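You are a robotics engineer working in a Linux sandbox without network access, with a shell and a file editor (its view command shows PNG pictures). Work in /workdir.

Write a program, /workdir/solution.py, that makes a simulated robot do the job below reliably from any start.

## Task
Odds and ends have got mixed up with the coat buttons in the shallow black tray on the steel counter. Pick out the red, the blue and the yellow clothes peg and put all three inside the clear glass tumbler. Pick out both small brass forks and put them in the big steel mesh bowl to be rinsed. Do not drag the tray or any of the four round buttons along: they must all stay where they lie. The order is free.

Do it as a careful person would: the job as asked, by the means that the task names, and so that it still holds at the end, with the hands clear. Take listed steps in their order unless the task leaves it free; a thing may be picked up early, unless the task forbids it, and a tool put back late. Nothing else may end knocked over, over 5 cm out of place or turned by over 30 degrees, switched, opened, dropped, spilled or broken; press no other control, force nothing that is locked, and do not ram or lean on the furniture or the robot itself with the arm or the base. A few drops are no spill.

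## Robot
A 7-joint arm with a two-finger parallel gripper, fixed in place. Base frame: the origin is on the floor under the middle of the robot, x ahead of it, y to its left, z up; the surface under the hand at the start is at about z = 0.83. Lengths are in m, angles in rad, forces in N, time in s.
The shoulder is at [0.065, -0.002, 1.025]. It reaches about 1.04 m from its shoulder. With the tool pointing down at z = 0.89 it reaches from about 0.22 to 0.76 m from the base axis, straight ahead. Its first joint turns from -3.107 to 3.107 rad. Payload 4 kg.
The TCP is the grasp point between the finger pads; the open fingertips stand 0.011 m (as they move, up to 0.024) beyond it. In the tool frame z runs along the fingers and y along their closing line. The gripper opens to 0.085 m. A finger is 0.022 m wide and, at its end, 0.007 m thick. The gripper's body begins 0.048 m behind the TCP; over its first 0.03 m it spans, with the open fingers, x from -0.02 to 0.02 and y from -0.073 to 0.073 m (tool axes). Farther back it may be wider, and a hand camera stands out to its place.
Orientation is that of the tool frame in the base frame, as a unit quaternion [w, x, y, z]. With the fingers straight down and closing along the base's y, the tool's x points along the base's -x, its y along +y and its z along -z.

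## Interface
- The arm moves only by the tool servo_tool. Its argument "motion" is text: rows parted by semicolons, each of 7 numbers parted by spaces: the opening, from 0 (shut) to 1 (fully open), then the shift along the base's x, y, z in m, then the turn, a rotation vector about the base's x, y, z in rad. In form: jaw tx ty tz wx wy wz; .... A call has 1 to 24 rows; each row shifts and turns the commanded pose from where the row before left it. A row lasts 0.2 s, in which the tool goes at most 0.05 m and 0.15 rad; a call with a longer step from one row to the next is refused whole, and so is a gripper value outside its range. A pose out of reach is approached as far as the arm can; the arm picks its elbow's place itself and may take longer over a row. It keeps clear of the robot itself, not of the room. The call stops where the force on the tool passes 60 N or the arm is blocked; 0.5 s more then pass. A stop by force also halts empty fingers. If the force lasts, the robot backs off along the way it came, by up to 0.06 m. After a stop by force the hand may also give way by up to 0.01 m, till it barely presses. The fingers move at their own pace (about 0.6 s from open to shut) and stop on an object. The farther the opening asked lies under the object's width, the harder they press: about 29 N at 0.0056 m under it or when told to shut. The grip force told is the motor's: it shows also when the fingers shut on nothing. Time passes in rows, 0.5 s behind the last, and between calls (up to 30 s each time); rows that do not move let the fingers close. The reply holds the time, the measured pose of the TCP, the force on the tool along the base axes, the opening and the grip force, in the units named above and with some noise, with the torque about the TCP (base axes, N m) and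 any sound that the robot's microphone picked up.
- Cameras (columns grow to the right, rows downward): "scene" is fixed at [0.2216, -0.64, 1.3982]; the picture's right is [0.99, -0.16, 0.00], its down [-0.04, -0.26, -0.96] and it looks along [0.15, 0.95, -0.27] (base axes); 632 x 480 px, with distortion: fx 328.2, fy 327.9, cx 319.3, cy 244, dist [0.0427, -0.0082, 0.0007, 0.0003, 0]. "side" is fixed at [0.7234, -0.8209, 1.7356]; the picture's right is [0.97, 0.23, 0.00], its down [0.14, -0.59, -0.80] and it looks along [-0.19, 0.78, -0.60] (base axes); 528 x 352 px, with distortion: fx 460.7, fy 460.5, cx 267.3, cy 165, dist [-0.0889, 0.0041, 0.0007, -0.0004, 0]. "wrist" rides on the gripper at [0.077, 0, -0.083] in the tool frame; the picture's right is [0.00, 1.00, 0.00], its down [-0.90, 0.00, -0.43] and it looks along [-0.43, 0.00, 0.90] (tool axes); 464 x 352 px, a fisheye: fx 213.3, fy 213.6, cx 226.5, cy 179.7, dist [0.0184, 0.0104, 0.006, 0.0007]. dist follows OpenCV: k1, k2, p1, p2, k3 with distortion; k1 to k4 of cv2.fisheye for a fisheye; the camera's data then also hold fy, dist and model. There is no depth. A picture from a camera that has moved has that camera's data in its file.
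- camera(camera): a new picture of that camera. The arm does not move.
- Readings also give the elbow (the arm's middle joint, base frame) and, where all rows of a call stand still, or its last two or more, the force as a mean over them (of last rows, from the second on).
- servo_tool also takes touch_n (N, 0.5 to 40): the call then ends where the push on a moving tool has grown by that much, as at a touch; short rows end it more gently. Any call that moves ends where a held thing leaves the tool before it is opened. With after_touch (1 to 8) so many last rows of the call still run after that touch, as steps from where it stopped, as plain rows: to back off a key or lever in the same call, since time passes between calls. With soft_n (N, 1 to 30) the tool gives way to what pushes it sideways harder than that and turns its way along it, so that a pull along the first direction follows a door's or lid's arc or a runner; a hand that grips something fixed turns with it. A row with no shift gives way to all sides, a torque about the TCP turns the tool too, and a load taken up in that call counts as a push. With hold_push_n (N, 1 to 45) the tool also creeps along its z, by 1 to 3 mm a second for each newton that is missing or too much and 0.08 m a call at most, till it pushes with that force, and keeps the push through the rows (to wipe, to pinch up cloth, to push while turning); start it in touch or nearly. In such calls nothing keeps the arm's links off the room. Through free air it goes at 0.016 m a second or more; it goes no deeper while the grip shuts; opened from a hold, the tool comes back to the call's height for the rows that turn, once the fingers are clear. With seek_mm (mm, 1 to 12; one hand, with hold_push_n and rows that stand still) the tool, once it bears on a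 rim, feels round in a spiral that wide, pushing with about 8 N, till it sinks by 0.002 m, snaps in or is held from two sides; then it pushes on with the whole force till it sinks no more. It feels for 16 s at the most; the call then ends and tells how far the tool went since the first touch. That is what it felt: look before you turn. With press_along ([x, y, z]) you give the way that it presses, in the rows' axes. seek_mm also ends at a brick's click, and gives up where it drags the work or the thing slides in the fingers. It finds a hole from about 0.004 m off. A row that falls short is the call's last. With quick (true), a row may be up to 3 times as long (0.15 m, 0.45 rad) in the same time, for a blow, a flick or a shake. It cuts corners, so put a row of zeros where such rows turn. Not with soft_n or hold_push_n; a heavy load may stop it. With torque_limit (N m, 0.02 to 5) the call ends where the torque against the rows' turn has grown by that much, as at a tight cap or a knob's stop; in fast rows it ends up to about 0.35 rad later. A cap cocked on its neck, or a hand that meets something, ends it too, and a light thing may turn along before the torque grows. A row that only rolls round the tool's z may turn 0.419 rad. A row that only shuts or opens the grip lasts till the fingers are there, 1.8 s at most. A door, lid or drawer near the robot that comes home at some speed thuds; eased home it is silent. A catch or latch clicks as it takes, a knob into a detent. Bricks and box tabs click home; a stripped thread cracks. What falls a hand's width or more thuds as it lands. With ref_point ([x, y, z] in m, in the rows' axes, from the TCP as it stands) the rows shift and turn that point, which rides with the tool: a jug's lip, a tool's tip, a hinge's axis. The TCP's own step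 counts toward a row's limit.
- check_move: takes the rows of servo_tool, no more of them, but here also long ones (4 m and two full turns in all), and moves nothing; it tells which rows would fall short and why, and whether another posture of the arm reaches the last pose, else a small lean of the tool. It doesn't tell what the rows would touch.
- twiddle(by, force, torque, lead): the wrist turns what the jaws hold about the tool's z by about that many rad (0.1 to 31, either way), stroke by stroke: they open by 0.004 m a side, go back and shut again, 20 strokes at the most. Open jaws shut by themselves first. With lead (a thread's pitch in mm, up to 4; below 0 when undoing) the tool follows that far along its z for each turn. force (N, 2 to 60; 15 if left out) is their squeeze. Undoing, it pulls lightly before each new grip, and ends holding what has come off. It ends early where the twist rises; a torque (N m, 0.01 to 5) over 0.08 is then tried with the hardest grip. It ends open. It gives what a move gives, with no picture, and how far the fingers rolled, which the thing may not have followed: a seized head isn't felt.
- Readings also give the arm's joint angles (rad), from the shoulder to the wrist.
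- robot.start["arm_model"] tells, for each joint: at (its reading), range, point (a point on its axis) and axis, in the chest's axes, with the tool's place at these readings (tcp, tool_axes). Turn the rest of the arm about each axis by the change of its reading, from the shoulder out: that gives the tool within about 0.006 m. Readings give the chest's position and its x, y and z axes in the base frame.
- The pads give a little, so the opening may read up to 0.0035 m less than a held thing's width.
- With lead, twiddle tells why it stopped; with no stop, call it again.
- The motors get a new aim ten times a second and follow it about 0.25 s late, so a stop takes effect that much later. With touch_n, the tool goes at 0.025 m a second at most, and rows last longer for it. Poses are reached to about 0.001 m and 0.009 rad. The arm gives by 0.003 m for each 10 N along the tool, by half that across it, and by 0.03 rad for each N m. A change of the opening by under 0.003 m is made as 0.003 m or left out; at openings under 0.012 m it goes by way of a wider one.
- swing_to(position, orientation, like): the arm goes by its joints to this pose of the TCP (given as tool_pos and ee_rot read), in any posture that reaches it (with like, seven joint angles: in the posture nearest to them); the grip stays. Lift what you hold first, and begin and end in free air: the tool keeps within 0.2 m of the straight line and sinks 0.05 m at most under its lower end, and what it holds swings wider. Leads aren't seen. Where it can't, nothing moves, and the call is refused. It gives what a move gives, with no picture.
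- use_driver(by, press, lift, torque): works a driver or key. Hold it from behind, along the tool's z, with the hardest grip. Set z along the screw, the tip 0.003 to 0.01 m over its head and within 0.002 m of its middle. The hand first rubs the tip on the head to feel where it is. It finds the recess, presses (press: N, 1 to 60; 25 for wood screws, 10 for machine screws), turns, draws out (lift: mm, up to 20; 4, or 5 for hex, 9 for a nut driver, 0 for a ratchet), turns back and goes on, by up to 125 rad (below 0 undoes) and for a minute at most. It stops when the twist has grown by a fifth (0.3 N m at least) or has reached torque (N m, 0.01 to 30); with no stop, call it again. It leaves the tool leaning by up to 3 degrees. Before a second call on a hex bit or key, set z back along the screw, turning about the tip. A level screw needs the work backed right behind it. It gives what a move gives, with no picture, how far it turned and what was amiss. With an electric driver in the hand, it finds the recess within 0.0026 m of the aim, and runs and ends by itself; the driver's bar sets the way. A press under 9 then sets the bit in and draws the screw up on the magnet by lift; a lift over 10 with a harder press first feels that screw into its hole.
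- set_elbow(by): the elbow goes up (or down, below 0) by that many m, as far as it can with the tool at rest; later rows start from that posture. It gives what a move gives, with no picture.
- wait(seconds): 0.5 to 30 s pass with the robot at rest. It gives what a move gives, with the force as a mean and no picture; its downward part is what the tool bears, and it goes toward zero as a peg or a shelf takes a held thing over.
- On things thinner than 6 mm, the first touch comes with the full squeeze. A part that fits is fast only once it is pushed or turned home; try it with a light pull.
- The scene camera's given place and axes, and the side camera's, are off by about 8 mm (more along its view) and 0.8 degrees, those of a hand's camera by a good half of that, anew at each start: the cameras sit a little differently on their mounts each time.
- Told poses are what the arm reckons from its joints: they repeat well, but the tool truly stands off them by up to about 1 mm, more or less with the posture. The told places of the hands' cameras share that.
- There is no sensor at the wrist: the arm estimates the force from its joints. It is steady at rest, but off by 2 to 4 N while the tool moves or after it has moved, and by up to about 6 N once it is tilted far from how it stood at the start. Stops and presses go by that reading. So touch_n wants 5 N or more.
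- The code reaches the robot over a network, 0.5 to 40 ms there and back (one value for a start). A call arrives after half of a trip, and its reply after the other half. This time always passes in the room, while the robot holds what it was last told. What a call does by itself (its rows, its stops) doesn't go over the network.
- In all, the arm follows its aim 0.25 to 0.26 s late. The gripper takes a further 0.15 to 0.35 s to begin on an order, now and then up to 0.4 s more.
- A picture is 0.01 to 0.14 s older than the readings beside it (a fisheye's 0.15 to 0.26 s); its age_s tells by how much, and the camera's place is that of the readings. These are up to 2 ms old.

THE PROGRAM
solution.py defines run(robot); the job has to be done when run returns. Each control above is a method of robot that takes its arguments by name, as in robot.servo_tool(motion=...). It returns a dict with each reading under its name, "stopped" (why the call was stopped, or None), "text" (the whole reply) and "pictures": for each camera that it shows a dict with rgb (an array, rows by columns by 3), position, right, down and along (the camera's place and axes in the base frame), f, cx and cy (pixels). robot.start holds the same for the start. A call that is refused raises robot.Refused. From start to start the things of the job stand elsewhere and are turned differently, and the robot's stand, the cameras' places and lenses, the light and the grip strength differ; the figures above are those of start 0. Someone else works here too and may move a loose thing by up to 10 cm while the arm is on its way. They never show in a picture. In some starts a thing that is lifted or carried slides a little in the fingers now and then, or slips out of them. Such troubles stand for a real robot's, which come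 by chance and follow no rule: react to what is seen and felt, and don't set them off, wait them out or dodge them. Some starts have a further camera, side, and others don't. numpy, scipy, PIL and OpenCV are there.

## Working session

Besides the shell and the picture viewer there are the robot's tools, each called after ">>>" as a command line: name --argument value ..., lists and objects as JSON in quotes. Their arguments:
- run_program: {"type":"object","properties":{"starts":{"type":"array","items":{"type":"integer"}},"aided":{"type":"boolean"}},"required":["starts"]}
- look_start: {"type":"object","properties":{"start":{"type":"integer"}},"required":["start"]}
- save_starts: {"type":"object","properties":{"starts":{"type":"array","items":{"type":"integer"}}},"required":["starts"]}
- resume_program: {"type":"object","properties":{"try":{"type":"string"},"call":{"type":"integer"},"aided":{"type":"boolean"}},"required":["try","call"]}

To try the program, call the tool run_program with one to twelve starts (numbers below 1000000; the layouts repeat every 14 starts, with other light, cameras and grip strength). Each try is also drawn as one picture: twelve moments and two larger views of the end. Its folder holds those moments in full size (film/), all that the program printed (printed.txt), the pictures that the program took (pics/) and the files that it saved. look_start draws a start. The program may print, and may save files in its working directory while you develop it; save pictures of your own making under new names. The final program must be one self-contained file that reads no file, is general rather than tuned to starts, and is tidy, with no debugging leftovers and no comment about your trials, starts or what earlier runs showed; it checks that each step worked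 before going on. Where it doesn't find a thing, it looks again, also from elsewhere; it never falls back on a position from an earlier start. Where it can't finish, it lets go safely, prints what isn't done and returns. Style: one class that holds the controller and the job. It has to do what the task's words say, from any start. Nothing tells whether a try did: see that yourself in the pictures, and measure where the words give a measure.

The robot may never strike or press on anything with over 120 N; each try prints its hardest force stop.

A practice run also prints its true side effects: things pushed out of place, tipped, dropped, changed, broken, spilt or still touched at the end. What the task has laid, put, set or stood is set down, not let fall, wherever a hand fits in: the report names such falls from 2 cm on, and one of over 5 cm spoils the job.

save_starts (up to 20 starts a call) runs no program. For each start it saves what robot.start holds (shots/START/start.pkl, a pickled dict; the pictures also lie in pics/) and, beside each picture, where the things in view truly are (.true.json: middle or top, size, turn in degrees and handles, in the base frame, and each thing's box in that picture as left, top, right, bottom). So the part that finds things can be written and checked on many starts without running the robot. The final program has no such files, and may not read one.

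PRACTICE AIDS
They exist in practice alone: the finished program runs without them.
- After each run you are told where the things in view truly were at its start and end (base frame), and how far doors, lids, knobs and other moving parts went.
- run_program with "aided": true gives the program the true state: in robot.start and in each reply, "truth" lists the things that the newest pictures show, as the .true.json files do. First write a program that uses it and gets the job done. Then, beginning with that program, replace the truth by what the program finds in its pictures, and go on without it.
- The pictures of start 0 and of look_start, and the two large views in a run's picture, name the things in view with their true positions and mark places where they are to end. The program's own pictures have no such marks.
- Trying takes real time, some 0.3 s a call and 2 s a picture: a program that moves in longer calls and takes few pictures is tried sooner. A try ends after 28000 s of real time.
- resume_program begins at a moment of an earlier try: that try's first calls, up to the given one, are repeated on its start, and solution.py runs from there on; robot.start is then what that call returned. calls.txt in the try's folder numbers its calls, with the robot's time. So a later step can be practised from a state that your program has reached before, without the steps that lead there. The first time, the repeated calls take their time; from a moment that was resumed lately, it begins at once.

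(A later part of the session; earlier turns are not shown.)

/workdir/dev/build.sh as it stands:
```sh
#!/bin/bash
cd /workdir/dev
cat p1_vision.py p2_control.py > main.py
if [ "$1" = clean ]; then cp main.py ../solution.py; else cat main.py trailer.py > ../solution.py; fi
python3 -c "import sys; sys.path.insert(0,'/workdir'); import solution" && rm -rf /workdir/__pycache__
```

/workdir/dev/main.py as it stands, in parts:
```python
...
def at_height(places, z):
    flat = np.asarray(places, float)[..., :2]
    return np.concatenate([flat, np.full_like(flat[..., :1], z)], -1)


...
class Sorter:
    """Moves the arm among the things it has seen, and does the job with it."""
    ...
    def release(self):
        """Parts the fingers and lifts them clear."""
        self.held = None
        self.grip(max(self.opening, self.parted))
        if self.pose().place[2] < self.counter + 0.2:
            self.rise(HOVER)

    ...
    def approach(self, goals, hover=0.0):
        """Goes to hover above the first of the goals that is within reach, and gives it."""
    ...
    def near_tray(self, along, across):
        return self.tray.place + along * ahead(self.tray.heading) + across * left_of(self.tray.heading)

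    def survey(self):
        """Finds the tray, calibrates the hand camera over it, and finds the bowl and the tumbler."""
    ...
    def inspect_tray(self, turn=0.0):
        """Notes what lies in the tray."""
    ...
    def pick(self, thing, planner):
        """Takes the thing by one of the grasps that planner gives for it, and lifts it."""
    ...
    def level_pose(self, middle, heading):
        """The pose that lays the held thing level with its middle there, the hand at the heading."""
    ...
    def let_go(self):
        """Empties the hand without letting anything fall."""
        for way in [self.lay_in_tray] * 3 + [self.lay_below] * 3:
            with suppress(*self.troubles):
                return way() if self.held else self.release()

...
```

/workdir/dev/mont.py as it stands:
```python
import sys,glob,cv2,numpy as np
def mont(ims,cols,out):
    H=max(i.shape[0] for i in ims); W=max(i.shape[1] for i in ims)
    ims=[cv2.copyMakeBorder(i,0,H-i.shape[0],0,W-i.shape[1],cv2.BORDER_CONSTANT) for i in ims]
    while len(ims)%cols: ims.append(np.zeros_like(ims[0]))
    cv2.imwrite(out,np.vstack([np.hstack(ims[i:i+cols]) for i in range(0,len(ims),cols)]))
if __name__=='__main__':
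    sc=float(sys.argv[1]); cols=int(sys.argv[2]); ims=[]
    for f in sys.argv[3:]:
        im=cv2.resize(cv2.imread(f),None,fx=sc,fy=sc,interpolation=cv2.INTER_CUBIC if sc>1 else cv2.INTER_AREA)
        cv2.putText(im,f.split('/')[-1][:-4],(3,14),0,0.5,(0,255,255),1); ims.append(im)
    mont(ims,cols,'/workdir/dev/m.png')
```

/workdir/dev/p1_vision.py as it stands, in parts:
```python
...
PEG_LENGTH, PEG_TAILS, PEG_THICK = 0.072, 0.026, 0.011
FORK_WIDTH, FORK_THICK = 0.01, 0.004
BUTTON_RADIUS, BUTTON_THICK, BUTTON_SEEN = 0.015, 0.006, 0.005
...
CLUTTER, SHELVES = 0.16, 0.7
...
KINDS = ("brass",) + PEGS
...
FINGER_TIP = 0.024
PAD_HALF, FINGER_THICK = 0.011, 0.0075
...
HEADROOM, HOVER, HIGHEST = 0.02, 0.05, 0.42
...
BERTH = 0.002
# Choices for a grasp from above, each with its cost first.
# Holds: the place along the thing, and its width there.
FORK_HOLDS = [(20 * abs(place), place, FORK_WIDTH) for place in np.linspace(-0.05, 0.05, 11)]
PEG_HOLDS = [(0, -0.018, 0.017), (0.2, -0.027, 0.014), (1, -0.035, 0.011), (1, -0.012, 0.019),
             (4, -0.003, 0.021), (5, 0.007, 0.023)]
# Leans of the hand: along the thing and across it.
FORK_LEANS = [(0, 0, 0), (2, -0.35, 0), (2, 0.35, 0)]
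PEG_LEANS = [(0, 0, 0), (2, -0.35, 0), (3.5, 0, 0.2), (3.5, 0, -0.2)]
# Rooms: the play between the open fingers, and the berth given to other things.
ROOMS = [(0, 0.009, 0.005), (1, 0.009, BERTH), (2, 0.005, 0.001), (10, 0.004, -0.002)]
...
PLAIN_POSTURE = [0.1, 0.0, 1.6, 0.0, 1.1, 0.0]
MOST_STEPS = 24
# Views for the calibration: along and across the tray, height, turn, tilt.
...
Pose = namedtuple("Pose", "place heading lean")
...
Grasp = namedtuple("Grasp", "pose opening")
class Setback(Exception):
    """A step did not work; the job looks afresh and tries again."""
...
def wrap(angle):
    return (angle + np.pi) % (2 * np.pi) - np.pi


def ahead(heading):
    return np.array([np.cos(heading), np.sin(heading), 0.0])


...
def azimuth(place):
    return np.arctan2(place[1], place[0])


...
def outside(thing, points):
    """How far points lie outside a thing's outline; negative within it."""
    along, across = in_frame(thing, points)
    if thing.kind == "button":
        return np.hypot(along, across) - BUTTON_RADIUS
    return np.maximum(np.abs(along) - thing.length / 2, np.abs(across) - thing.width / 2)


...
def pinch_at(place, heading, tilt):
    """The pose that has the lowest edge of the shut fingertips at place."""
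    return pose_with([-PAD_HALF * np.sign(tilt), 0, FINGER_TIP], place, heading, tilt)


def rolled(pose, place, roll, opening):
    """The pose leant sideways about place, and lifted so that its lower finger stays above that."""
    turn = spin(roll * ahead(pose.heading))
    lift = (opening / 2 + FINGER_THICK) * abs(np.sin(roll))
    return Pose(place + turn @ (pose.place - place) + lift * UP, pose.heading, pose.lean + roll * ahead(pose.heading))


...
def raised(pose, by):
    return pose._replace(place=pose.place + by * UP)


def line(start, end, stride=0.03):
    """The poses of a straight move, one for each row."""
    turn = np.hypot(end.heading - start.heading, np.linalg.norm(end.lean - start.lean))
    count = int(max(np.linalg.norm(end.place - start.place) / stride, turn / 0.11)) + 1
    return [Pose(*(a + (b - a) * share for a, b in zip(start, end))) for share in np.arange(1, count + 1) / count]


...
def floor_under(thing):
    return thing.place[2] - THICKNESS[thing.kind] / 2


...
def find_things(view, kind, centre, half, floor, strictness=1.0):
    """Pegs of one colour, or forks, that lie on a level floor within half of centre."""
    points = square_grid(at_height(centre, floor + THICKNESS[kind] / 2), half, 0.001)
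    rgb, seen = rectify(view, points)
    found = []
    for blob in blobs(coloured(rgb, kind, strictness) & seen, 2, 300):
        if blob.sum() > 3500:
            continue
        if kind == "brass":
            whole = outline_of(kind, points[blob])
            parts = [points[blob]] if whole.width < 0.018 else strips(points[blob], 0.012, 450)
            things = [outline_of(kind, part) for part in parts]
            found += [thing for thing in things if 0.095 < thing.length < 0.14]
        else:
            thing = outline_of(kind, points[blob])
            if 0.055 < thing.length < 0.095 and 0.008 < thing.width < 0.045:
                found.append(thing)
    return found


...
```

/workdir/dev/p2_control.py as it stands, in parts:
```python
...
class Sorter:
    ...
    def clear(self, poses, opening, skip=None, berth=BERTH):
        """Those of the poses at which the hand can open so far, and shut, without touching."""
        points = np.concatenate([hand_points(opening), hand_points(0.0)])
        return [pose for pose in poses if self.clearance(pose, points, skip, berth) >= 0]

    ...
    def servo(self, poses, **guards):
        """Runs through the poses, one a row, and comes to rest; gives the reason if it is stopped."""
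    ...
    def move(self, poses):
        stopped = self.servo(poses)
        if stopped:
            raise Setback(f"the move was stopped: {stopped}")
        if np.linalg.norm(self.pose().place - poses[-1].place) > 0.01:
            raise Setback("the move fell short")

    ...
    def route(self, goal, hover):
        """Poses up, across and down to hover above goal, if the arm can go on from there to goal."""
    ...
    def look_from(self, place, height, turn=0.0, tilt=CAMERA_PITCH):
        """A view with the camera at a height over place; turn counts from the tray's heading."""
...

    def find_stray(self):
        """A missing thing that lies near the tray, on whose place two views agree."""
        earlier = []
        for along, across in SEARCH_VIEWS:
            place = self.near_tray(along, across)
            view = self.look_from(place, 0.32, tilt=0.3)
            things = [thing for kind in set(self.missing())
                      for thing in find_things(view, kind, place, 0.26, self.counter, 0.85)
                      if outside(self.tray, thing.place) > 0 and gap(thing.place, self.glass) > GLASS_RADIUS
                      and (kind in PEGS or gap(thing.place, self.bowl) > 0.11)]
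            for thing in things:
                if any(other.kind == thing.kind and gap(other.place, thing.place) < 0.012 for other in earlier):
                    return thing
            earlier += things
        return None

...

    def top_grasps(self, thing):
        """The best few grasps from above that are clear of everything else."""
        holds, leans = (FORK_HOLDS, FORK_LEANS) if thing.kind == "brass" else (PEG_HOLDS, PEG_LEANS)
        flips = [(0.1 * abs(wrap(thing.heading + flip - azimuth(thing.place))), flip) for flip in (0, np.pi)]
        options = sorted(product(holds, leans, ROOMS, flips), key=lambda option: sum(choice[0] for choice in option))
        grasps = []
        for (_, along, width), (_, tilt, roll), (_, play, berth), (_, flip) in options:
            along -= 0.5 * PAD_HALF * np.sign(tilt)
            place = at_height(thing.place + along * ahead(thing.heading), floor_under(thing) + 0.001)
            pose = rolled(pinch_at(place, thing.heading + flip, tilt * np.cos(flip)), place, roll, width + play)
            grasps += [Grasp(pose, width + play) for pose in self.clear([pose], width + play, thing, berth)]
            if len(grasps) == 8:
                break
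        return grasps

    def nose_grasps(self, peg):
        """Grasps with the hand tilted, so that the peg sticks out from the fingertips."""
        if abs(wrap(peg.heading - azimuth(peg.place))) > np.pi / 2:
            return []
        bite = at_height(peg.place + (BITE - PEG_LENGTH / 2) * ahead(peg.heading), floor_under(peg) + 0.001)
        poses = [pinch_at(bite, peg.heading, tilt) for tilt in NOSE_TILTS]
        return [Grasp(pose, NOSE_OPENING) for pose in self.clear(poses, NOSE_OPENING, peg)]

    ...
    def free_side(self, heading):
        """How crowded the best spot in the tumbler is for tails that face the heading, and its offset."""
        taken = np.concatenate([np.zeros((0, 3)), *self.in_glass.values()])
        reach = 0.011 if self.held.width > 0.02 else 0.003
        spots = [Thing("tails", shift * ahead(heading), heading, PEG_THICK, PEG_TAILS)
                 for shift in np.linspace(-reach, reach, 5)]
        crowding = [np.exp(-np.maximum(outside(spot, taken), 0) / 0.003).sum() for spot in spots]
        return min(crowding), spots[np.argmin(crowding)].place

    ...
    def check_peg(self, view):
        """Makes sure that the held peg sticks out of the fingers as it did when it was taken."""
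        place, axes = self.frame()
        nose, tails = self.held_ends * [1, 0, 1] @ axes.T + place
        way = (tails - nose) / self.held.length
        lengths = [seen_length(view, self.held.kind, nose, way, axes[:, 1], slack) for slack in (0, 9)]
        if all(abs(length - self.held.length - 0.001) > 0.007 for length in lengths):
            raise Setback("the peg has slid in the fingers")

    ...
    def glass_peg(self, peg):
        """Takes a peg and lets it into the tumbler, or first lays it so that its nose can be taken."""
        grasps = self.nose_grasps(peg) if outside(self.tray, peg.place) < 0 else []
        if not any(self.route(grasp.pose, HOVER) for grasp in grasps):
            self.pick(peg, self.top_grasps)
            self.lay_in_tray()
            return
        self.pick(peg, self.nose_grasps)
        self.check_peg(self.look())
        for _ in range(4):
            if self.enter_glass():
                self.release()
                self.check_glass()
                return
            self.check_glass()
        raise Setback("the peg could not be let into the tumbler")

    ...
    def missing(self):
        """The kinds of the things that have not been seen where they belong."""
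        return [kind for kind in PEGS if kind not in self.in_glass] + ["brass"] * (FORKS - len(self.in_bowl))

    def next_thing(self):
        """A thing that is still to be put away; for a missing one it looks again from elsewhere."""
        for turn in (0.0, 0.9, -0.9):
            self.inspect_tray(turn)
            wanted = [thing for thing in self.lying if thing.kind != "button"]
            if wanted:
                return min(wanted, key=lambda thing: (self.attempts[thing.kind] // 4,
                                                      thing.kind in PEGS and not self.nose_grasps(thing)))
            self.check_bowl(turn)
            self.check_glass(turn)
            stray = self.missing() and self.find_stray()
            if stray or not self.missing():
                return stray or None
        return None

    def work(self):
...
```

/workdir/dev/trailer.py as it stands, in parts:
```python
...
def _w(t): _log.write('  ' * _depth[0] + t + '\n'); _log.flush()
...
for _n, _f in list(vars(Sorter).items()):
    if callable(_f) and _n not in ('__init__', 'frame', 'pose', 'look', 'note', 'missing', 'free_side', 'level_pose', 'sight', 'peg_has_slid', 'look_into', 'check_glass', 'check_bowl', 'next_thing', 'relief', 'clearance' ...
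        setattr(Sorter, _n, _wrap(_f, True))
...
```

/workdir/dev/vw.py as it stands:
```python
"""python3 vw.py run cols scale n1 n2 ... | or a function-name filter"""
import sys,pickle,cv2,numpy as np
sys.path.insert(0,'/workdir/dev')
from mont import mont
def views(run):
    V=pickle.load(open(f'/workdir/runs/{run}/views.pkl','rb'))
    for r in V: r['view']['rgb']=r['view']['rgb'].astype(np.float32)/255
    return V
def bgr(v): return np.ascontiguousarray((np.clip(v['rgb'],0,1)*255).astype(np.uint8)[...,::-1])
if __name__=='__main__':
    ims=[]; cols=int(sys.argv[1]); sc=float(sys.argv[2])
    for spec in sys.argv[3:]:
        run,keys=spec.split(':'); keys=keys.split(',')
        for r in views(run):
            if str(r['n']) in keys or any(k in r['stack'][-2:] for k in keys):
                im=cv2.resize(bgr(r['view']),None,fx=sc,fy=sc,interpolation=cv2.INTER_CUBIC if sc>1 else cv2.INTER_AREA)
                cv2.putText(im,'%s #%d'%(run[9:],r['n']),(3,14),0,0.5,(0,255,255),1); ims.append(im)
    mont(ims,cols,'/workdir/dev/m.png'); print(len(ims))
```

>>> run_program --starts '[25]' --aided true

```text
start 25: the program ran to its end; ended at 186 s after 115 calls; force stops 0; side effects: none; picture: runs/020_start25/film.png
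truly, at the start (base frame, m): red clothes peg middle [0.494, 0.077, 0.839], turned -45.0 degrees; glass tumbler middle [0.697, -0.053, 0.885], turned -161.0 degrees; blue clothes peg middle [0.567, 0.013, 0.839], turned 45.0 degrees; yellow clothes peg middle [0.613, 0.194, 0.839], turned 45.0 degrees; brass fruit fork middle [0.672, 0.142, 0.836], turned -15.0 degrees; mesh rinsing bowl middle [0.364, 0.294, 0.893], turned -45.0 degrees; brass fruit fork middle [0.583, 0.11, 0.836], turned -45.0 degrees; grey coat button middle [0.506, 0.025, 0.837], turned -45.0 degrees; white coat button middle [0.523, 0.12, 0.837], turned -45.0 degrees; brown coat button middle [0.643, 0.099, 0.837], turned -45.0 degrees; green coat button middle [0.668, 0.195, 0.837], turned -45.0 degrees; blue clothes peg one arm middle [0.557, 0.021, 0.839], turned to -0.0 degrees (shut 0.0, open 24.0); red clothes peg one arm middle [0.502, 0.087, 0.839], turned to -0.0 degrees (shut 0.0, open 24.0)
truly, at the end (base frame, m): red clothes peg middle [0.515, 0.062, 0.839], turned -1.0 degrees; glass tumbler middle [0.697, -0.053, 0.885], turned -161.0 degrees; blue clothes peg middle [0.576, 0.009, 0.839], turned 44.0 degrees; yellow clothes peg middle [0.618, 0.188, 0.839], turned 37.0 degrees; brass fruit fork middle [0.672, 0.142, 0.836], turned -15.0 degrees; mesh rinsing bowl middle [0.364, 0.294, 0.893], turned -45.0 degrees; brass fruit fork middle [0.583, 0.11, 0.836], turned -45.0 degrees; grey coat button middle [0.506, 0.025, 0.837], turned -45.0 degrees; white coat button middle [0.523, 0.12, 0.837], turned -45.0 degrees; brown coat button middle [0.643, 0.099, 0.837], turned -45.0 degrees; green coat button middle [0.668, 0.195, 0.837], turned -45.0 degrees; red clothes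 peg one arm middle [0.514, 0.074, 0.839], turned to -0.0 degrees (shut 0.0, open 24.0); blue clothes peg one arm middle [0.566, 0.017, 0.839], turned to -0.0 degrees (shut 0.0, open 24.0); baking tray middle [0.583, 0.11, 0.842], turned 45.0 degrees; yellow clothes peg one arm middle [0.609, 0.197, 0.839], turned to -0.0 degrees (shut 0.0, open 24.0); blue lidded jar cap middle [0.739, 0.28, 0.965], turned -45.0 degrees
truly, parts that move: blue clothes peg one arm turns from 0 (shut) to 24 (open) degrees: -0 at the start, -0 to 8.9 on the way, -0 at the end; red clothes peg one arm turns from 0 (shut) to 24 (open) degrees: -0 at the start, -0 to 9.7 on the way, -0 at the end; yellow clothes peg one arm turns from 0 (shut) to 24 (open) degrees: -0 at the start, -0 to -0 on the way, -0 at the end
yellow the fingers did not get hold of it
```

```bash
cd /workdir && sed -n '/> pick/,$p' runs/020_start25/debug.txt | grep -E "> pick|G\(|T (red|blue|yell)|^ *! pick|g[1-9][0-9]* q" | sed 's/ q\[.*\] / /; s/^ *//; s/ clothes peg//' | cut -c1-125 | grep -v "servo2 \|servo[6-9] \|servo1[0-6] \|servo2[0-9] \|> pick"
```

```text
< (red([0.4978 0.0832 0.8402] -45 L77 W25), G(P([0.4957 0.0853 0.8597] -45 0) roll0 o30))
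#36 servo1 t61.9 [0.4955, 0.0862, 0.8592] F[-0.6, 0.0, 0.6] w0.0191 g22 
#37 servo5 t63.5 [0.4952, 0.086, 0.9086] F[-0.1, -0.2, 0.7] w0.0191 g22 
T red [0.494, 0.078, 0.889] yaw -42.0 tilt 0
#41 servo17 t71.2 [0.5096, 0.0694, 0.8591] F[0.0, 0.2, 1.3] w0.0191 g22 stopped in row 13: TOUCH
T red [0.515, 0.062, 0.839] yaw 0.0 tilt 0
T red [0.466, 0.081, 0.839] yaw -22.0 tilt 0
< (red([0.4675 0.0884 0.8402] -21 L77 W25), G(P([0.4740 0.0858 0.8597] -21 0) roll0 o32))
#59 servo1 t95.1 [0.4741, 0.0862, 0.8587] F[-1.5, 0.1, 0.7] w0.0184 g23 
#60 servo5 t96.6 [0.4736, 0.0857, 0.9089] F[1.3, -0.1, -0.4] w0.0184 g22 
T red [0.466, 0.082, 0.89] yaw -17.0 tilt 0
#64 servo17 t103.6 [0.5203, 0.0692, 0.859] F[-0.3, 0.2, 2.5] w0.0184 g23 stopped in row 13: TOUCH
< (blue([0.5631 0.0180 0.8402] 43 L74 W25), G(P([0.5577 0.0194 0.8636] 43 -0) roll-11 o30))
#75 servo1 t119.7 [0.5573, 0.0196, 0.8633] F[-0.8, 0.4, 1.0] w0.0194 g23 
#76 servo5 t121.2 [0.5573, 0.0189, 0.9142] F[0.0, 1.3, 0.3] w0.0191 g23 
T blue [0.567, 0.013, 0.89] yaw 47.0 tilt 1
#80 servo17 t127.5 [0.568, 0.0112, 0.8624] F[-0.3, -0.2, 0.1] w0.0187 g23 stopped in row 12: TOUCH
T blue [0.575, 0.007, 0.839] yaw 44.0 tilt 0
< (blue([0.5698 0.0115 0.8402] 44 L78 W24), G(P([0.5773 0.0187 0.8620] 44 -20) roll0 o32))
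#91 servo1 t144.0 [0.5772, 0.019, 0.8621] F[0.3, -0.5, -0.1] w0.0184 g23 
#92 servo5 t145.5 [0.577, 0.0193, 0.9119] F[0.0, 0.6, -0.3] w0.0184 g22 
T blue [0.574, 0.007, 0.889] yaw 48.0 tilt 0
#96 servo17 t151.8 [0.5773, 0.0212, 0.8621] F[0.3, 0.3, 1.0] w0.0184 g23 stopped in row 13: TOUCH
T blue [0.576, 0.009, 0.839] yaw 44.0 tilt 0
< (yellow([0.6097 0.2002 0.8402] 45 L76 W25), G(P([0.6114 0.2085 0.8638] 225 -0) roll11 o32))
#108 servo1 t174.0 [0.6126, 0.209, 0.8681] F[-0.2, 1.4, 5.0] w0.0000 g13 
! pick: Setback('the fingers did not get hold of it')
T yellow [0.618, 0.188, 0.839] yaw 37.0 tilt 0
```

```bash
cd /workdir/dev && cat > test_drop.py <<'E'

_work0 = Sorter.work
def _work(self):
    self.survey()
    for kind, along, across, height, turn in DROPS:
        self.inspect_tray()
        thing = next(t for t in self.lying if t.kind == kind)
        self.pick(thing, self.top_grasps)
        goal = self.level_pose(at_height(self.near_tray(along, across), self.counter + height), self.tray.heading + turn)
        self.approach([goal])
        self.release()
    _w('TEST DROPS DONE')
    _work0(self)
Sorter.work = _work
E
(cat main.py trailer.py; echo "DROPS=[('yellow',0.06,-0.17,0.08,0.5),('blue',-0.02,-0.125,0.07,1.2),('brass',0.09,0.13,0.15,-0.6)]"; cat test_drop.py) > ../solution.py
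```

```text
(no output)
```

>>> run_program --starts '[22]' --aided true

```text
start 22: the program ran to its end; ended at 66 s after 39 calls; force stops 0; side effects: peg is still touched; peg arm is still touched; picture: runs/021_start22/film.png
truly, at the start (base frame, m): red clothes peg middle [0.404, -0.345, 0.839], turned -90.0 degrees; glass tumbler middle [0.345, -0.635, 0.885], turned 89.0 degrees; blue clothes peg middle [0.41, -0.441, 0.839], turned 0.0 degrees; yellow clothes peg middle [0.57, -0.346, 0.839], turned 0.0 degrees; brass fruit fork middle [0.575, -0.425, 0.836], turned -60.0 degrees; mesh rinsing bowl middle [0.465, -0.1, 0.893], turned -90.0 degrees; brass fruit fork middle [0.49, -0.385, 0.836], turned -90.0 degrees; grey coat button middle [0.375, -0.39, 0.837], turned -90.0 degrees; white coat button middle [0.455, -0.335, 0.837], turned -90.0 degrees; brown coat button middle [0.525, -0.435, 0.837], turned -90.0 degrees; green coat button middle [0.61, -0.385, 0.837], turned -90.0 degrees; red clothes peg one arm middle [0.416, -0.344, 0.839], turned to -0.0 degrees (shut 0.0, open 24.0); small brown pot lid middle [0.71, -0.09, 1.072], turned -90.0 degrees
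truly, at the end (base frame, m): red clothes peg middle [0.404, -0.345, 0.839], turned -90.0 degrees; glass tumbler middle [0.345, -0.635, 0.885], turned 89.0 degrees; blue clothes peg middle [0.41, -0.441, 0.839], turned 0.0 degrees; yellow clothes peg middle [0.569, -0.348, 1.117], turned 0.0 degrees; brass fruit fork middle [0.575, -0.425, 0.836], turned -60.0 degrees; mesh rinsing bowl middle [0.465, -0.1, 0.893], turned -90.0 degrees; brass fruit fork middle [0.49, -0.385, 0.836], turned -90.0 degrees; grey coat button middle [0.375, -0.39, 0.837], turned -90.0 degrees; white coat button middle [0.455, -0.335, 0.837], turned -90.0 degrees; brown coat button middle [0.525, -0.435, 0.837], turned -90.0 degrees; green coat button middle [0.61, -0.385, 0.837], turned -90.0 degrees; yellow clothes peg one arm middle [0.568, -0.335, 1.117], turned to -0.0 degrees (shut 0.0, open 24.0); vacuum flask cap middle [0.75, -0.29, 1.075], turned -90.0 degrees; sea salt jar middle [0.765, -0.36, 1.182], turned -94.0 degrees; roasted sesame jar middle [0.765, -0.295, 1.182], turned -102.0 degrees; black pepper jar middle [0.765, -0.425, 1.182], turned -86.0 degrees
truly, parts that move: red clothes peg one arm turns from 0 (shut) to 24 (open) degrees: -0 at the start, -0 to -0 on the way, -0 at the end; blue clothes peg one arm turns from 0 (shut) to 24 (open) degrees: -0 at the start, -0 to -0 on the way, -0 at the end; yellow clothes peg one arm turns from 0 (shut) to 24 (open) degrees: -0 at the start, -0 to -0 on the way, -0 at the end
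    ~^^^^^^^^^
  File "solution.py", line 743, in swing_over
    self.move(line(start, Pose(at_height(start.place, pose.place[2]), start.heading, start.lean / 3), 0.02))
    ~~~~~~~~~^^^^^^^^^^^^^^^^^^^^^^^^^^^^^^^^^^^^^^^^^^^^^^^^^^^^^^^^^^^^^^^^^^^^^^^^^^^^^^^^^^^^^^^^^^^^^^^
  File "solution.py", line 680, in move
    raise Setback("the move fell short")
<run_path>.Setback: the move fell short
```

```bash
cd /workdir && sed -n '/> pick/,$p' runs/021_start22/debug.txt | grep -v "^ *T \|File\|\^\|~" | cut -c1-190 | tail -22 | head -14
```

```text
    < -0.0027
    #35 servo2 t60.3 [0.5519, -0.3415, 0.8588] F[-0.2, 0.8, -2.5] w0.0248 g0 q[-0.6, 0.8, 0.1, 1.2, -0.1, 1.1, 0.7] 
  #36 servo1 t61.6 [0.5519, -0.3415, 0.8589] F[-0.1, 0.8, -2.3] w0.0172 g36 q[-0.6, 0.8, 0.1, 1.2, -0.1, 1.1, 0.7] 
  #37 servo5 t63.1 [0.5519, -0.3415, 0.909] F[1.3, 2.1, -2.8] w0.0172 g36 q[-0.6, 0.8, 0.1, 1.1, -0.1, 1.2, 0.6] 
> approach  (P([0.5354 -0.5648 0.9304] 29 0))
  #38 check (row 12: joint 4 at its end (1 is at the shoulder); short by 0.022 m a
  > swing_over  [0.4905 -0.3860 0.8304]
    #39 servo14 t66.1 [0.5508, -0.3413, 1.1357] F[0.0, 2.4, -4.4] w0.0172 g36 q[-0.6, 0.9, 0.1, 0.2, -0.1, 2.1, 0.6] out of reach, approached as far as the arm can: row 12 (row 12: joint 6 a
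  ! swing_over: Setback('the move fell short')
! approach: Setback('the move fell short')
Traceback (most recent call last):
```

```bash
cd /workdir/dev && python3 - <<'E'
c=open('p2_control.py').read()
def rep(a,b):
    global c
    assert c.count(a)==1,(c.count(a),a)
    c=c.replace(a,b)
rep('''            self.move(line(start, Pose(at_height(start.place, pose.place[2]), start.heading, start.lean / 3), 0.02))
''','''            up = raised(start, max(self.counter + 0.2 - start.place[2], 0))
            inward = Pose(at_height((start.place + pose.place) / 2, pose.place[2]), start.heading, start.lean / 3)
            self.servo(line(start, up, 0.02) + line(up, inward, 0.02))
            if self.pose().place[2] < self.counter + CLUTTER + FINGER_TIP:
                raise Setback("the hand could not be raised")
''')
a=c.index("    def top_grasps"); b=c.index("    def nose_grasps")
c=c[:a]+'''    def top_grasps(self, thing):
        """For each way of holding the hand its best clear grasp from above; the best of these first."""
        holds, leans = (FORK_HOLDS, FORK_LEANS) if thing.kind == "brass" else (PEG_HOLDS, PEG_LEANS)
        flips = [(0.1 * abs(wrap(thing.heading + flip - azimuth(thing.place))), flip) for flip in (0, np.pi)]
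        options = sorted(product(holds, leans, ROOMS, flips), key=lambda option: sum(choice[0] for choice in option))
        grasps = {}
        for (_, along, width), (_, tilt, roll), (_, play, berth), (_, flip) in options:
            along -= 0.5 * PAD_HALF * np.sign(tilt)
            place = at_height(thing.place + along * ahead(thing.heading), floor_under(thing) + 0.001)
            pose = rolled(pinch_at(place, thing.heading + flip, tilt * np.cos(flip)), place, roll, width + play)
            if (tilt, roll, flip) not in grasps and self.clear([pose], width + play, thing, berth):
                grasps[tilt, roll, flip] = Grasp(pose, width + play)
        return list(grasps.values())

'''+c[b:]
rep('''            view = self.look_from(place, 0.32, tilt=0.3)
            things =''','''            try:
                view = self.look_from(place, 0.32, tilt=0.3)
            except Setback:
                continue
            things =''')
rep('''        grasps = self.nose_grasps(peg) if outside(self.tray, peg.place) < 0 else []
        if not any(self.route(grasp.pose, HOVER) for grasp in grasps):
''','''        if not any(self.route(grasp.pose, HOVER) for grasp in self.nose_grasps(peg)):
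''')
open('p2_control.py','w').write(c)
p=open('p1_vision.py').read()
p=p.replace("PEG_LEANS = [(0, 0, 0), (2, -0.35, 0), (3.5, 0, 0.2), (3.5, 0, -0.2)]","PEG_LEANS = [(0, 0, 0), (2, -0.35, 0), (3, -0.6, 0), (3.5, 0, 0.2), (3.5, 0, -0.2)]")
open('p1_vision.py','w').write(p)
E
./build.sh; time python3 t_room2.py | tail -3
(cat main.py trailer.py; echo "DROPS=[('yellow',0.06,-0.17,0.08,0.5),('blue',-0.02,-0.125,0.07,1.2),('brass',0.09,0.13,0.15,-0.6)]"; cat test_drop.py) > ../solution.py
```

```text
blue Counter({'n': 231, 'u': 38, 'uR': 11, 'uT': 9, 'uP': 4, '-': 2, 'uRx': 2, 'ux': 2, 'uPx': 1})
yellow Counter({'n': 196, 'u': 74, 'uR': 12, '-': 6, 'uP': 6, 'uT': 5, 'uRx': 1})
red Counter({'u': 174, 'n': 49, 'uP': 34, 'uR': 27, 'uT': 6, '-': 4, 'uRx': 2, 'uPx': 2, 'ux': 1, 'uTP': 1})
real	0m48.421s
user	0m48.551s
sys	0m0.032s
```

>>> run_program --starts '[7]' --aided true

```text
start 7: the program ran to its end; ended at 69 s after 43 calls; force stops 0; side effects: peg is still touched; peg arm is still touched; picture: runs/022_start7/film.png
truly, at the start (base frame, m): red clothes peg middle [0.494, 0.077, 0.839], turned -45.0 degrees; glass tumbler middle [0.695, -0.138, 0.885], turned -133.0 degrees; blue clothes peg middle [0.567, 0.013, 0.839], turned 45.0 degrees; yellow clothes peg middle [0.613, 0.194, 0.839], turned 45.0 degrees; brass fruit fork middle [0.672, 0.142, 0.836], turned -15.0 degrees; mesh rinsing bowl middle [0.364, 0.294, 0.893], turned -45.0 degrees; brass fruit fork middle [0.583, 0.11, 0.836], turned -45.0 degrees; grey coat button middle [0.506, 0.025, 0.837], turned -45.0 degrees; white coat button middle [0.523, 0.12, 0.837], turned -45.0 degrees; brown coat button middle [0.643, 0.099, 0.837], turned -45.0 degrees; green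 coat button middle [0.668, 0.195, 0.837], turned -45.0 degrees
truly, at the end (base frame, m): red clothes peg middle [0.494, 0.077, 0.839], turned -45.0 degrees; glass tumbler middle [0.695, -0.138, 0.885], turned -133.0 degrees; blue clothes peg middle [0.567, 0.013, 0.839], turned 45.0 degrees; yellow clothes peg middle [0.527, 0.095, 1.154], turned 11.0 degrees; brass fruit fork middle [0.672, 0.142, 0.836], turned -15.0 degrees; mesh rinsing bowl middle [0.364, 0.294, 0.893], turned -45.0 degrees; brass fruit fork middle [0.583, 0.11, 0.836], turned -45.0 degrees; grey coat button middle [0.506, 0.025, 0.837], turned -45.0 degrees; white coat button middle [0.523, 0.12, 0.837], turned -45.0 degrees; brown coat button middle [0.644, 0.099, 0.837], turned -45.0 degrees; green coat button middle [0.668, 0.195, 0.837], turned -45.0 degrees; yellow clothes peg one arm middle [0.524, 0.106, 1.153], turned to -0.0 degrees (shut 0.0, open 24.0); red clothes peg one arm middle [0.502, 0.086, 0.839], turned to -0.0 degrees (shut 0.0, open 24.0); blue clothes peg one arm middle [0.557, 0.021, 0.839], turned to -0.0 degrees (shut 0.0, open 24.0); baking tray middle [0.583, 0.11, 0.842], turned 45.0 degrees; vacuum flask cap middle [0.7, 0.361, 1.075], turned -45.0 degrees
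truly, parts that move: red clothes peg one arm turns from 0 (shut) to 24 (open) degrees: -0 at the start, -0 to -0 on the way, -0 at the end; blue clothes peg one arm turns from 0 (shut) to 24 (open) degrees: -0 at the start, -0 to -0 on the way, -0 at the end; yellow clothes peg one arm turns from 0 (shut) to 24 (open) degrees: -0 at the start, -0 to -0 on the way, -0 at the end
e 1128, in run
    Sorter(robot).work()
    ~~~~~~~~~~~~~~~~~~^^
  File "solution.py", line 1209, in _work
    self.approach([goal])
    ~~~~~~~~~~~~~^^^^^^^^
  File "solution.py", line 1150, in g
    try: r = f(*a, **k)
             ~^^^^^^^^^
  File "solution.py", line 735, in approach
    raise Setback("there is no clear way within reach")
<run_path>.Setback: there is no clear way within reach
```

```bash
cd /workdir/dev && cat > test_drop.py <<'E'

_work0 = Sorter.work
def _work(self):
    self.survey()
    for kind, along, across, height, turn in DROPS:
        try:
            self.inspect_tray()
            thing = next(t for t in self.lying if t.kind == kind)
            self.pick(thing, self.top_grasps if kind == 'brass' else self.nose_grasps)
            self.approach([self.level_pose(at_height(self.near_tray(along, across), self.counter + height), self.tray.heading + turn + more) for more in (0, -0.4, -0.8, 0.4)])
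            self.release()
        except self.troubles as t:
            print('test', t); self.let_go()
    _w('TEST DROPS DONE')
    _work0(self)
Sorter.work = _work
E
(cat main.py trailer.py; echo "DROPS=[('blue',-0.04,-0.125,0.07,-1.0),('yellow',0.04,-0.17,0.08,-0.5),('brass',0.09,0.13,0.15,-0.6)]"; cat test_drop.py) > ../solution.py
```

```text
(no output)
```

>>> run_program --starts '[8]' --aided true

```text
start 8: the program ran to its end; ended at 529 s after 296 calls; force stops 0; side effects: fruit fork was dropped, not set down; brass fruit fork was let fall 12 cm into its place; picture: runs/023_start8/film.png
truly, at the start (base frame, m): red clothes peg middle [0.404, -0.345, 0.839], turned -90.0 degrees; glass tumbler middle [0.345, -0.635, 0.885], turned 89.0 degrees; blue clothes peg middle [0.41, -0.441, 0.839], turned 0.0 degrees; yellow clothes peg middle [0.57, -0.346, 0.839], turned 0.0 degrees; brass fruit fork middle [0.575, -0.425, 0.836], turned -60.0 degrees; mesh rinsing bowl middle [0.465, -0.1, 0.893], turned -90.0 degrees; brass fruit fork middle [0.49, -0.385, 0.836], turned -90.0 degrees; grey coat button middle [0.375, -0.39, 0.837], turned -90.0 degrees; white coat button middle [0.455, -0.335, 0.837], turned -90.0 degrees; brown coat button middle [0.525, -0.435, 0.837], turned -90.0 degrees; green coat button middle [0.61, -0.385, 0.837], turned -90.0 degrees
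truly, at the end (base frame, m): red clothes peg middle [0.345, -0.637, 0.871], turned -105.0 degrees; glass tumbler middle [0.345, -0.635, 0.885], turned 89.0 degrees; blue clothes peg middle [0.38, -0.608, 0.836], turned -37.0 degrees; yellow clothes peg middle [0.535, -0.527, 0.833], turned -17.0 degrees; brass fruit fork middle [0.569, -0.32, 0.847], turned -89.0 degrees; mesh rinsing bowl middle [0.465, -0.1, 0.893], turned -90.0 degrees; brass fruit fork middle [0.49, -0.099, 0.837], turned -90.0 degrees; grey coat button middle [0.375, -0.39, 0.837], turned -90.0 degrees; white coat button middle [0.455, -0.335, 0.837], turned -90.0 degrees; brown coat button middle [0.525, -0.435, 0.837], turned -90.0 degrees; green coat button middle [0.61, -0.385, 0.837], turned -90.0 degrees; blue lidded jar cap middle [0.72, -0.375, 0.965], turned -90.0 degrees; baking tray middle [0.49, -0.385, 0.842], turned 0.0 degrees; blue lidded jar middle [0.72, -0.375, 0.89], turned -90.0 degrees; vacuum flask middle [0.75, -0.29, 0.947], turned -90.0 degrees; vacuum flask cap middle [0.75, -0.29, 1.075], turned -90.0 degrees
truly, parts that move: red clothes peg one arm turns from 0 (shut) to 24 (open) degrees: -0 at the start, -0 to -0 on the way, -0 at the end; blue clothes peg one arm turns from 0 (shut) to 24 (open) degrees: -0 at the start, -0 to -0 on the way, -0 at the end; yellow clothes peg one arm turns from 0 (shut) to 24 (open) degrees: -0 at the start, -0 to -0 on the way, -0 at the end
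Setback: it is not where it was
Setback: it is not where it was
Setback: it is not where it was
Setback: it is not where it was
Setback: it is not where it was
Setback: it is not where it was
Setback: it is not where it was
Setback: it is not where it was
Setback: it is not where it was
Setback: it is not where it was
Setback: it is not where it was
Setback: it is not where it was
Setback: it is not where it was
Setback: it is not where it was
Setback: it is not where it was
Setback: it is not where it was
Setback: it is not where it was
Setback: it is not where it was
Setback: it is not where it was
Setback: it is not where it was
Setback: it is not where it was
Not done: the blue peg is not in the tumbler
Not done: the yellow peg is not in the tumbler
Not done: a fork is not in the bowl
```

```bash
cd /workdir && sed -n '/TEST DROPS DONE/,$p' runs/023_start8/debug.txt | grep -E "> (pick|find_stray)|find_things.*-> \(.+\)|T (red|blue|yell|brass)|^! " | sed 's/^ *//; s/ clothes peg//' | cut -c1-140 | awk '!s[$0]++' | head -40; grep -n "look" runs/023_start8/debug.txt | sed 's/.*#//; s/ look//' | tr '\n' ' ' | cut -c1-300
```

```text
T brass fruit fork [0.569, -0.32, 0.847] yaw -89.0 tilt 169
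find_things view73 brass -> (brass([0.4905 -0.3835 0.8363] -90 L122 W12), brass([0.5747 -0.3123 0.8363] -93 L130 W13))
find_things view73 blue -> (blue([0.3838 -0.6027 0.8398] -33 L69 W23))
find_things view73 yellow -> (yellow([0.5398 -0.5311 0.8398] -23 L74 W14))
find_things view73 red -> (red([0.4090 -0.3430 0.8398] -90 L73 W26))
> pick  brass([0.4905 -0.3835 0.8363] -90 L122 W12) top_grasps
find_things view76 brass -> (brass([0.4904 -0.3824 0.8363] -90 L126 W11))
T brass fruit fork [0.489, -0.099, 0.983] yaw -90.0 tilt 0
T brass fruit fork [0.49, -0.099, 0.837] yaw -90.0 tilt 0
find_things view90 brass -> (brass([0.4914 -0.0970 0.8373] -91 L120 W11))
find_things view93 brass -> (brass([0.5747 -0.3120 0.8363] -93 L131 W13))
find_things view93 blue -> (blue([0.3837 -0.6028 0.8398] -32 L69 W23))
find_things view93 yellow -> (yellow([0.5397 -0.5312 0.8398] -23 L74 W13))
find_things view93 red -> (red([0.4090 -0.3422 0.8398] -89 L73 W25))
> pick  brass([0.5747 -0.3120 0.8363] -93 L131 W13) top_grasps
! bowl_fork: Setback('it is not where it was')
find_things view101 brass -> (brass([0.5746 -0.3121 0.8363] -93 L131 W13))
find_things view101 blue -> (blue([0.3839 -0.6026 0.8398] -32 L70 W24))
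find_things view101 yellow -> (yellow([0.5396 -0.5311 0.8398] -22 L73 W14))
find_things view101 red -> (red([0.4091 -0.3421 0.8398] -89 L73 W25))
> pick  brass([0.5746 -0.3121 0.8363] -93 L131 W13) top_grasps
find_things view109 brass -> (brass([0.5745 -0.3130 0.8363] -93 L131 W13))
find_things view109 blue -> (blue([0.3840 -0.6032 0.8398] -32 L69 W23))
find_things view109 yellow -> (yellow([0.5393 -0.5314 0.8398] -23 L75 W13))
find_things view109 red -> (red([0.4089 -0.3430 0.8398] -90 L73 W25))
> pick  brass([0.5745 -0.3130 0.8363] -93 L131 W13) top_grasps
find_things view117 brass -> (brass([0.5747 -0.3121 0.8363] -93 L131 W13))
find_things view117 blue -> (blue([0.3836 -0.6027 0.8398] -32 L70 W23))
find_things view117 yellow -> (yellow([0.5397 -0.5315 0.8398] -23 L74 W13))
find_things view117 red -> (red([0.4087 -0.3425 0.8398] -90 L72 W25))
> pick  red([0.4087 -0.3425 0.8398] -90 L72 W25) top_grasps
find_things view120 red -> (red([0.4105 -0.3420 0.8398] -90 L79 W26))
T red [0.435, -0.451, 0.839] yaw -1.0 tilt 0
find_things view133 brass -> (brass([0.5748 -0.3124 0.8363] -93 L131 W13))
find_things view133 blue -> (blue([0.3842 -0.6030 0.8398] -32 L70 W24))
find_things view133 yellow -> (yellow([0.5391 -0.5310 0.8398] -23 L75 W13))
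find_things view133 red -> (red([0.4348 -0.4449 0.8398] -1 L73 W27))
> pick  red([0.4348 -0.4449 0.8398] -1 L73 W27) nose_grasps
find_things view137 red -> (red([0.4353 -0.4437 0.8398] -1 L77 W26))
T red [0.435, -0.449, 0.89] yaw -2.0 tilt 0
3 6 9 12 15 18 21 24 27 30 33 43 49 59 62 73 76 83 90 93 96 101 104 109 112 117 120 133 137 141 145 147 152 155 158 163 166 171 174 179 182 187 190 195 198 203 206 211 214 219 222 227 230 235 238 243 246 251 254 259 262 267 270 275 278 283 286 291 294 
```

```bash
cd /workdir && python3 dev/vw.py 3 1.3 023_start8:93,96,152
```

```text
3
```

View /workdir/dev/m.png

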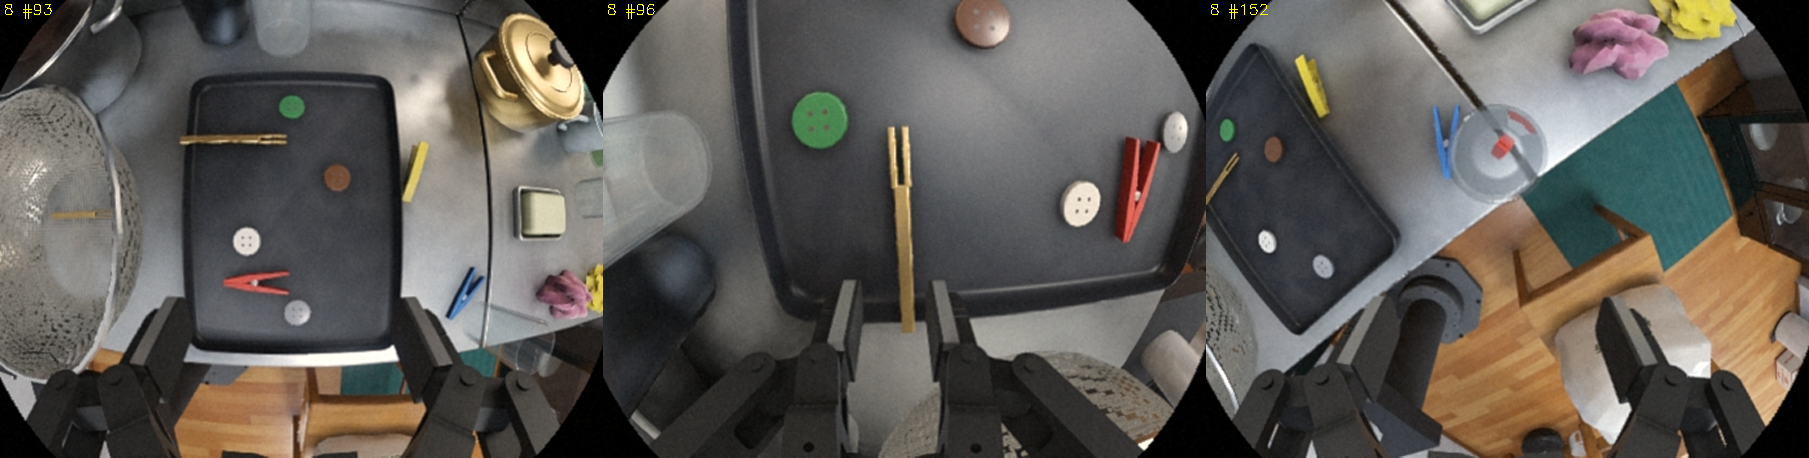

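```bash
cd /workdir/dev && python3 - <<'E'
c=open('p2_control.py').read()
def rep(a,b):
    global c
    assert c.count(a)==1,(c.count(a),a)
    c=c.replace(a,b)
rep('''            wanted = [thing for thing in self.lying if thing.kind != "button"]
''','''            wanted = [thing for thing in self.lying if self.worth_trying(thing.kind)]
''')
rep('''            stray = self.missing() and self.find_stray()
            if stray or not self.missing():
                return stray or None
        return None
''','''            kinds = set(filter(self.worth_trying, self.missing()))
            stray = self.find_stray(kinds) if kinds else None
            if stray or not kinds:
                return stray
        return None
''')
rep('''    def find_stray(self):
        """A missing thing that lies near the tray, on whose place two views agree."""''','''    def find_stray(self, kinds):
        """A thing of one of the kinds that lies near the tray, on whose place two views agree."""''')
rep("for kind in set(self.missing())\n","for kind in sorted(kinds)\n")
rep('''    def next_thing(self):''','''    def worth_trying(self, kind):
        return kind in KINDS and self.attempts[kind] < MOST_ATTEMPTS

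    def next_thing(self):''')
rep('''        """Makes sure that the held peg sticks out of the fingers as it did when it was taken."""
''','''        """Makes sure that a peg that lay flat sticks out of the fingers as it did when it was taken."""
        if self.held.width < FLAT_WIDTH:
            return
''')
rep("reach = 0.011 if self.held.width > 0.02 else 0.003","reach = 0.003 if self.held.width < FLAT_WIDTH else 0.011")
open('p2_control.py','w').write(c)
p=open('p1_vision.py').read()
p=p.replace("MOST_STEPS = 24","MOST_STEPS, MOST_ATTEMPTS = 30, 10").replace("0.095 < thing.length < 0.14]","0.095 < thing.length < 0.175]")
p=p.replace("FORK_WIDTH, FORK_THICK =","# A peg that looks narrower than this stands on one arm.\nFLAT_WIDTH = 0.02\nFORK_WIDTH, FORK_THICK =")
open('p1_vision.py','w').write(p)
t=open('trailer.py').read().replace("'missing',","'missing', 'worth_trying',"); open('trailer.py','w').write(t)
E
./build.sh; grep -n -B3 "TEST DROPS" ../runs/023_start8/debug.txt | cut -c1-80
```

```text
160-> release 
161-  #69 servo1 t126.7 [0.5817, -0.2542, 1.0029] F[-1.0, -0.8, -1.7] w0.0187 g0
162-  #70 servo5 t128.2 [0.5812, -0.2539, 1.0532] F[-0.3, 0.2, -0.8] w0.0187 g0 
163:TEST DROPS DONE
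```

>>> resume_program --try "023_start8" --call 72 --aided true

```text
start 8: the program ran to its end; ended at 782 s after 467 calls; force stops 0; side effects: none; picture: runs/024_start8/film.png
truly, at the start (base frame, m): red clothes peg middle [0.404, -0.345, 0.839], turned -90.0 degrees; glass tumbler middle [0.345, -0.635, 0.885], turned 89.0 degrees; blue clothes peg middle [0.41, -0.441, 0.839], turned 0.0 degrees; yellow clothes peg middle [0.57, -0.346, 0.839], turned 0.0 degrees; brass fruit fork middle [0.575, -0.425, 0.836], turned -60.0 degrees; mesh rinsing bowl middle [0.465, -0.1, 0.893], turned -90.0 degrees; brass fruit fork middle [0.49, -0.385, 0.836], turned -90.0 degrees; grey coat button middle [0.375, -0.39, 0.837], turned -90.0 degrees; white coat button middle [0.455, -0.335, 0.837], turned -90.0 degrees; brown coat button middle [0.525, -0.435, 0.837], turned -90.0 degrees; green coat button middle [0.61, -0.385, 0.837], turned -90.0 degrees
truly, at the end (base frame, m): red clothes peg middle [0.347, -0.622, 0.871], turned -106.0 degrees; glass tumbler middle [0.345, -0.635, 0.885], turned 89.0 degrees; blue clothes peg middle [0.38, -0.608, 0.836], turned -37.0 degrees; yellow clothes peg middle [0.535, -0.527, 0.833], turned -17.0 degrees; brass fruit fork middle [0.44, -0.104, 0.837], turned -89.0 degrees; mesh rinsing bowl middle [0.465, -0.1, 0.893], turned -90.0 degrees; brass fruit fork middle [0.489, -0.096, 0.837], turned -90.0 degrees; grey coat button middle [0.375, -0.39, 0.837], turned -90.0 degrees; white coat button middle [0.455, -0.335, 0.837], turned -90.0 degrees; brown coat button middle [0.525, -0.435, 0.837], turned -90.0 degrees; green coat button middle [0.61, -0.385, 0.837], turned -90.0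 degrees; red clothes peg one arm middle [0.337, -0.629, 0.872], turned to -0.0 degrees (shut 0.0, open 24.0); blue clothes peg one arm middle [0.386, -0.597, 0.835], turned to -0.0 degrees (shut 0.0, open 24.0); pink scouring wad middle [0.368, -0.796, 0.858]; dish soap block middle [0.49, -0.74, 0.848], turned -90.0 degrees; yellow clothes peg one arm middle [0.533, -0.526, 0.845], turned to -0.0 degrees (shut 0.0, open 24.0)
truly, parts that move: red clothes peg one arm turns from 0 (shut) to 24 (open) degrees: -0 at the start, -0 to -0 on the way, -0 at the end; blue clothes peg one arm turns from 0 (shut) to 24 (open) degrees: -0 at the start, -0 to -0 on the way, -0 at the end; yellow clothes peg one arm turns from 0 (shut) to 24 (open) degrees: -0 at the start, -0 to -0 on the way, -0 at the end
Setback: there is no clear way within reach
Setback: there is no clear way within reach
Setback: there is no clear way within reach
Setback: there is no clear way within reach
Setback: there is no clear way within reach
Setback: there is no clear way within reach
Setback: there is no clear way within reach
Setback: there is no clear way within reach
Setback: there is no clear way within reach
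Setback: there is no clear way within reach
Setback: there is no clear way within reach
Setback: there is no clear way within reach
Setback: there is no clear way within reach
Setback: there is no clear way within reach
Setback: there is no clear way within reach
Setback: there is no clear way within reach
Setback: there is no clear way within reach
Setback: there is no clear way within reach
Setback: there is no clear way within reach
Setback: there is no clear way within reach
Not done: the blue peg is not in the tumbler
Not done: the yellow peg is not in the tumbler
```

```bash
cd /workdir/dev && python3 - <<'E'
c=open('p2_control.py').read()
def rep(a,b):
    global c
    assert c.count(a)==1,(c.count(a),a)
    c=c.replace(a,b)
rep('''        holds, leans = (FORK_HOLDS, FORK_LEANS) if thing.kind == "brass" else (PEG_HOLDS, PEG_LEANS)
''','''        holds, leans = (STICK_HOLDS, STICK_LEANS) if thing.width < FLAT_WIDTH else (PEG_HOLDS, PEG_LEANS)
        holds = [hold for hold in holds if abs(hold[1]) < thing.length / 2]
''')
open('p2_control.py','w').write(c)
p=open('p1_vision.py').read()
p=p.replace("FORK_HOLDS = [(20 * abs(place), place, FORK_WIDTH)","STICK_HOLDS = [(20 * abs(place), place, PEG_THICK)").replace("FORK_LEANS = [(0, 0, 0), (2, -0.35, 0), (2, 0.35, 0)]","STICK_LEANS = [(0, 0, 0), (2, -0.35, 0), (2, 0.35, 0)]")
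p=p.replace("FORK_WIDTH, FORK_THICK = 0.01, 0.004","FORK_THICK = 0.004")
p=p.replace("# Choices for a grasp from above, each with its cost first.","# Choices for a grasp from above, each with its cost first. A stick is a fork, or a peg that stands on one arm.")
p=p.replace("(1, -0.035, 0.011)","(1, -0.034, 0.011)")
open('p1_vision.py','w').write(p)
E
./build.sh; sed -i 's/MOST_ATTEMPTS = 30, 10/MOST_ATTEMPTS = 30, 3/' ../solution.py
```

```text
(no output)
```

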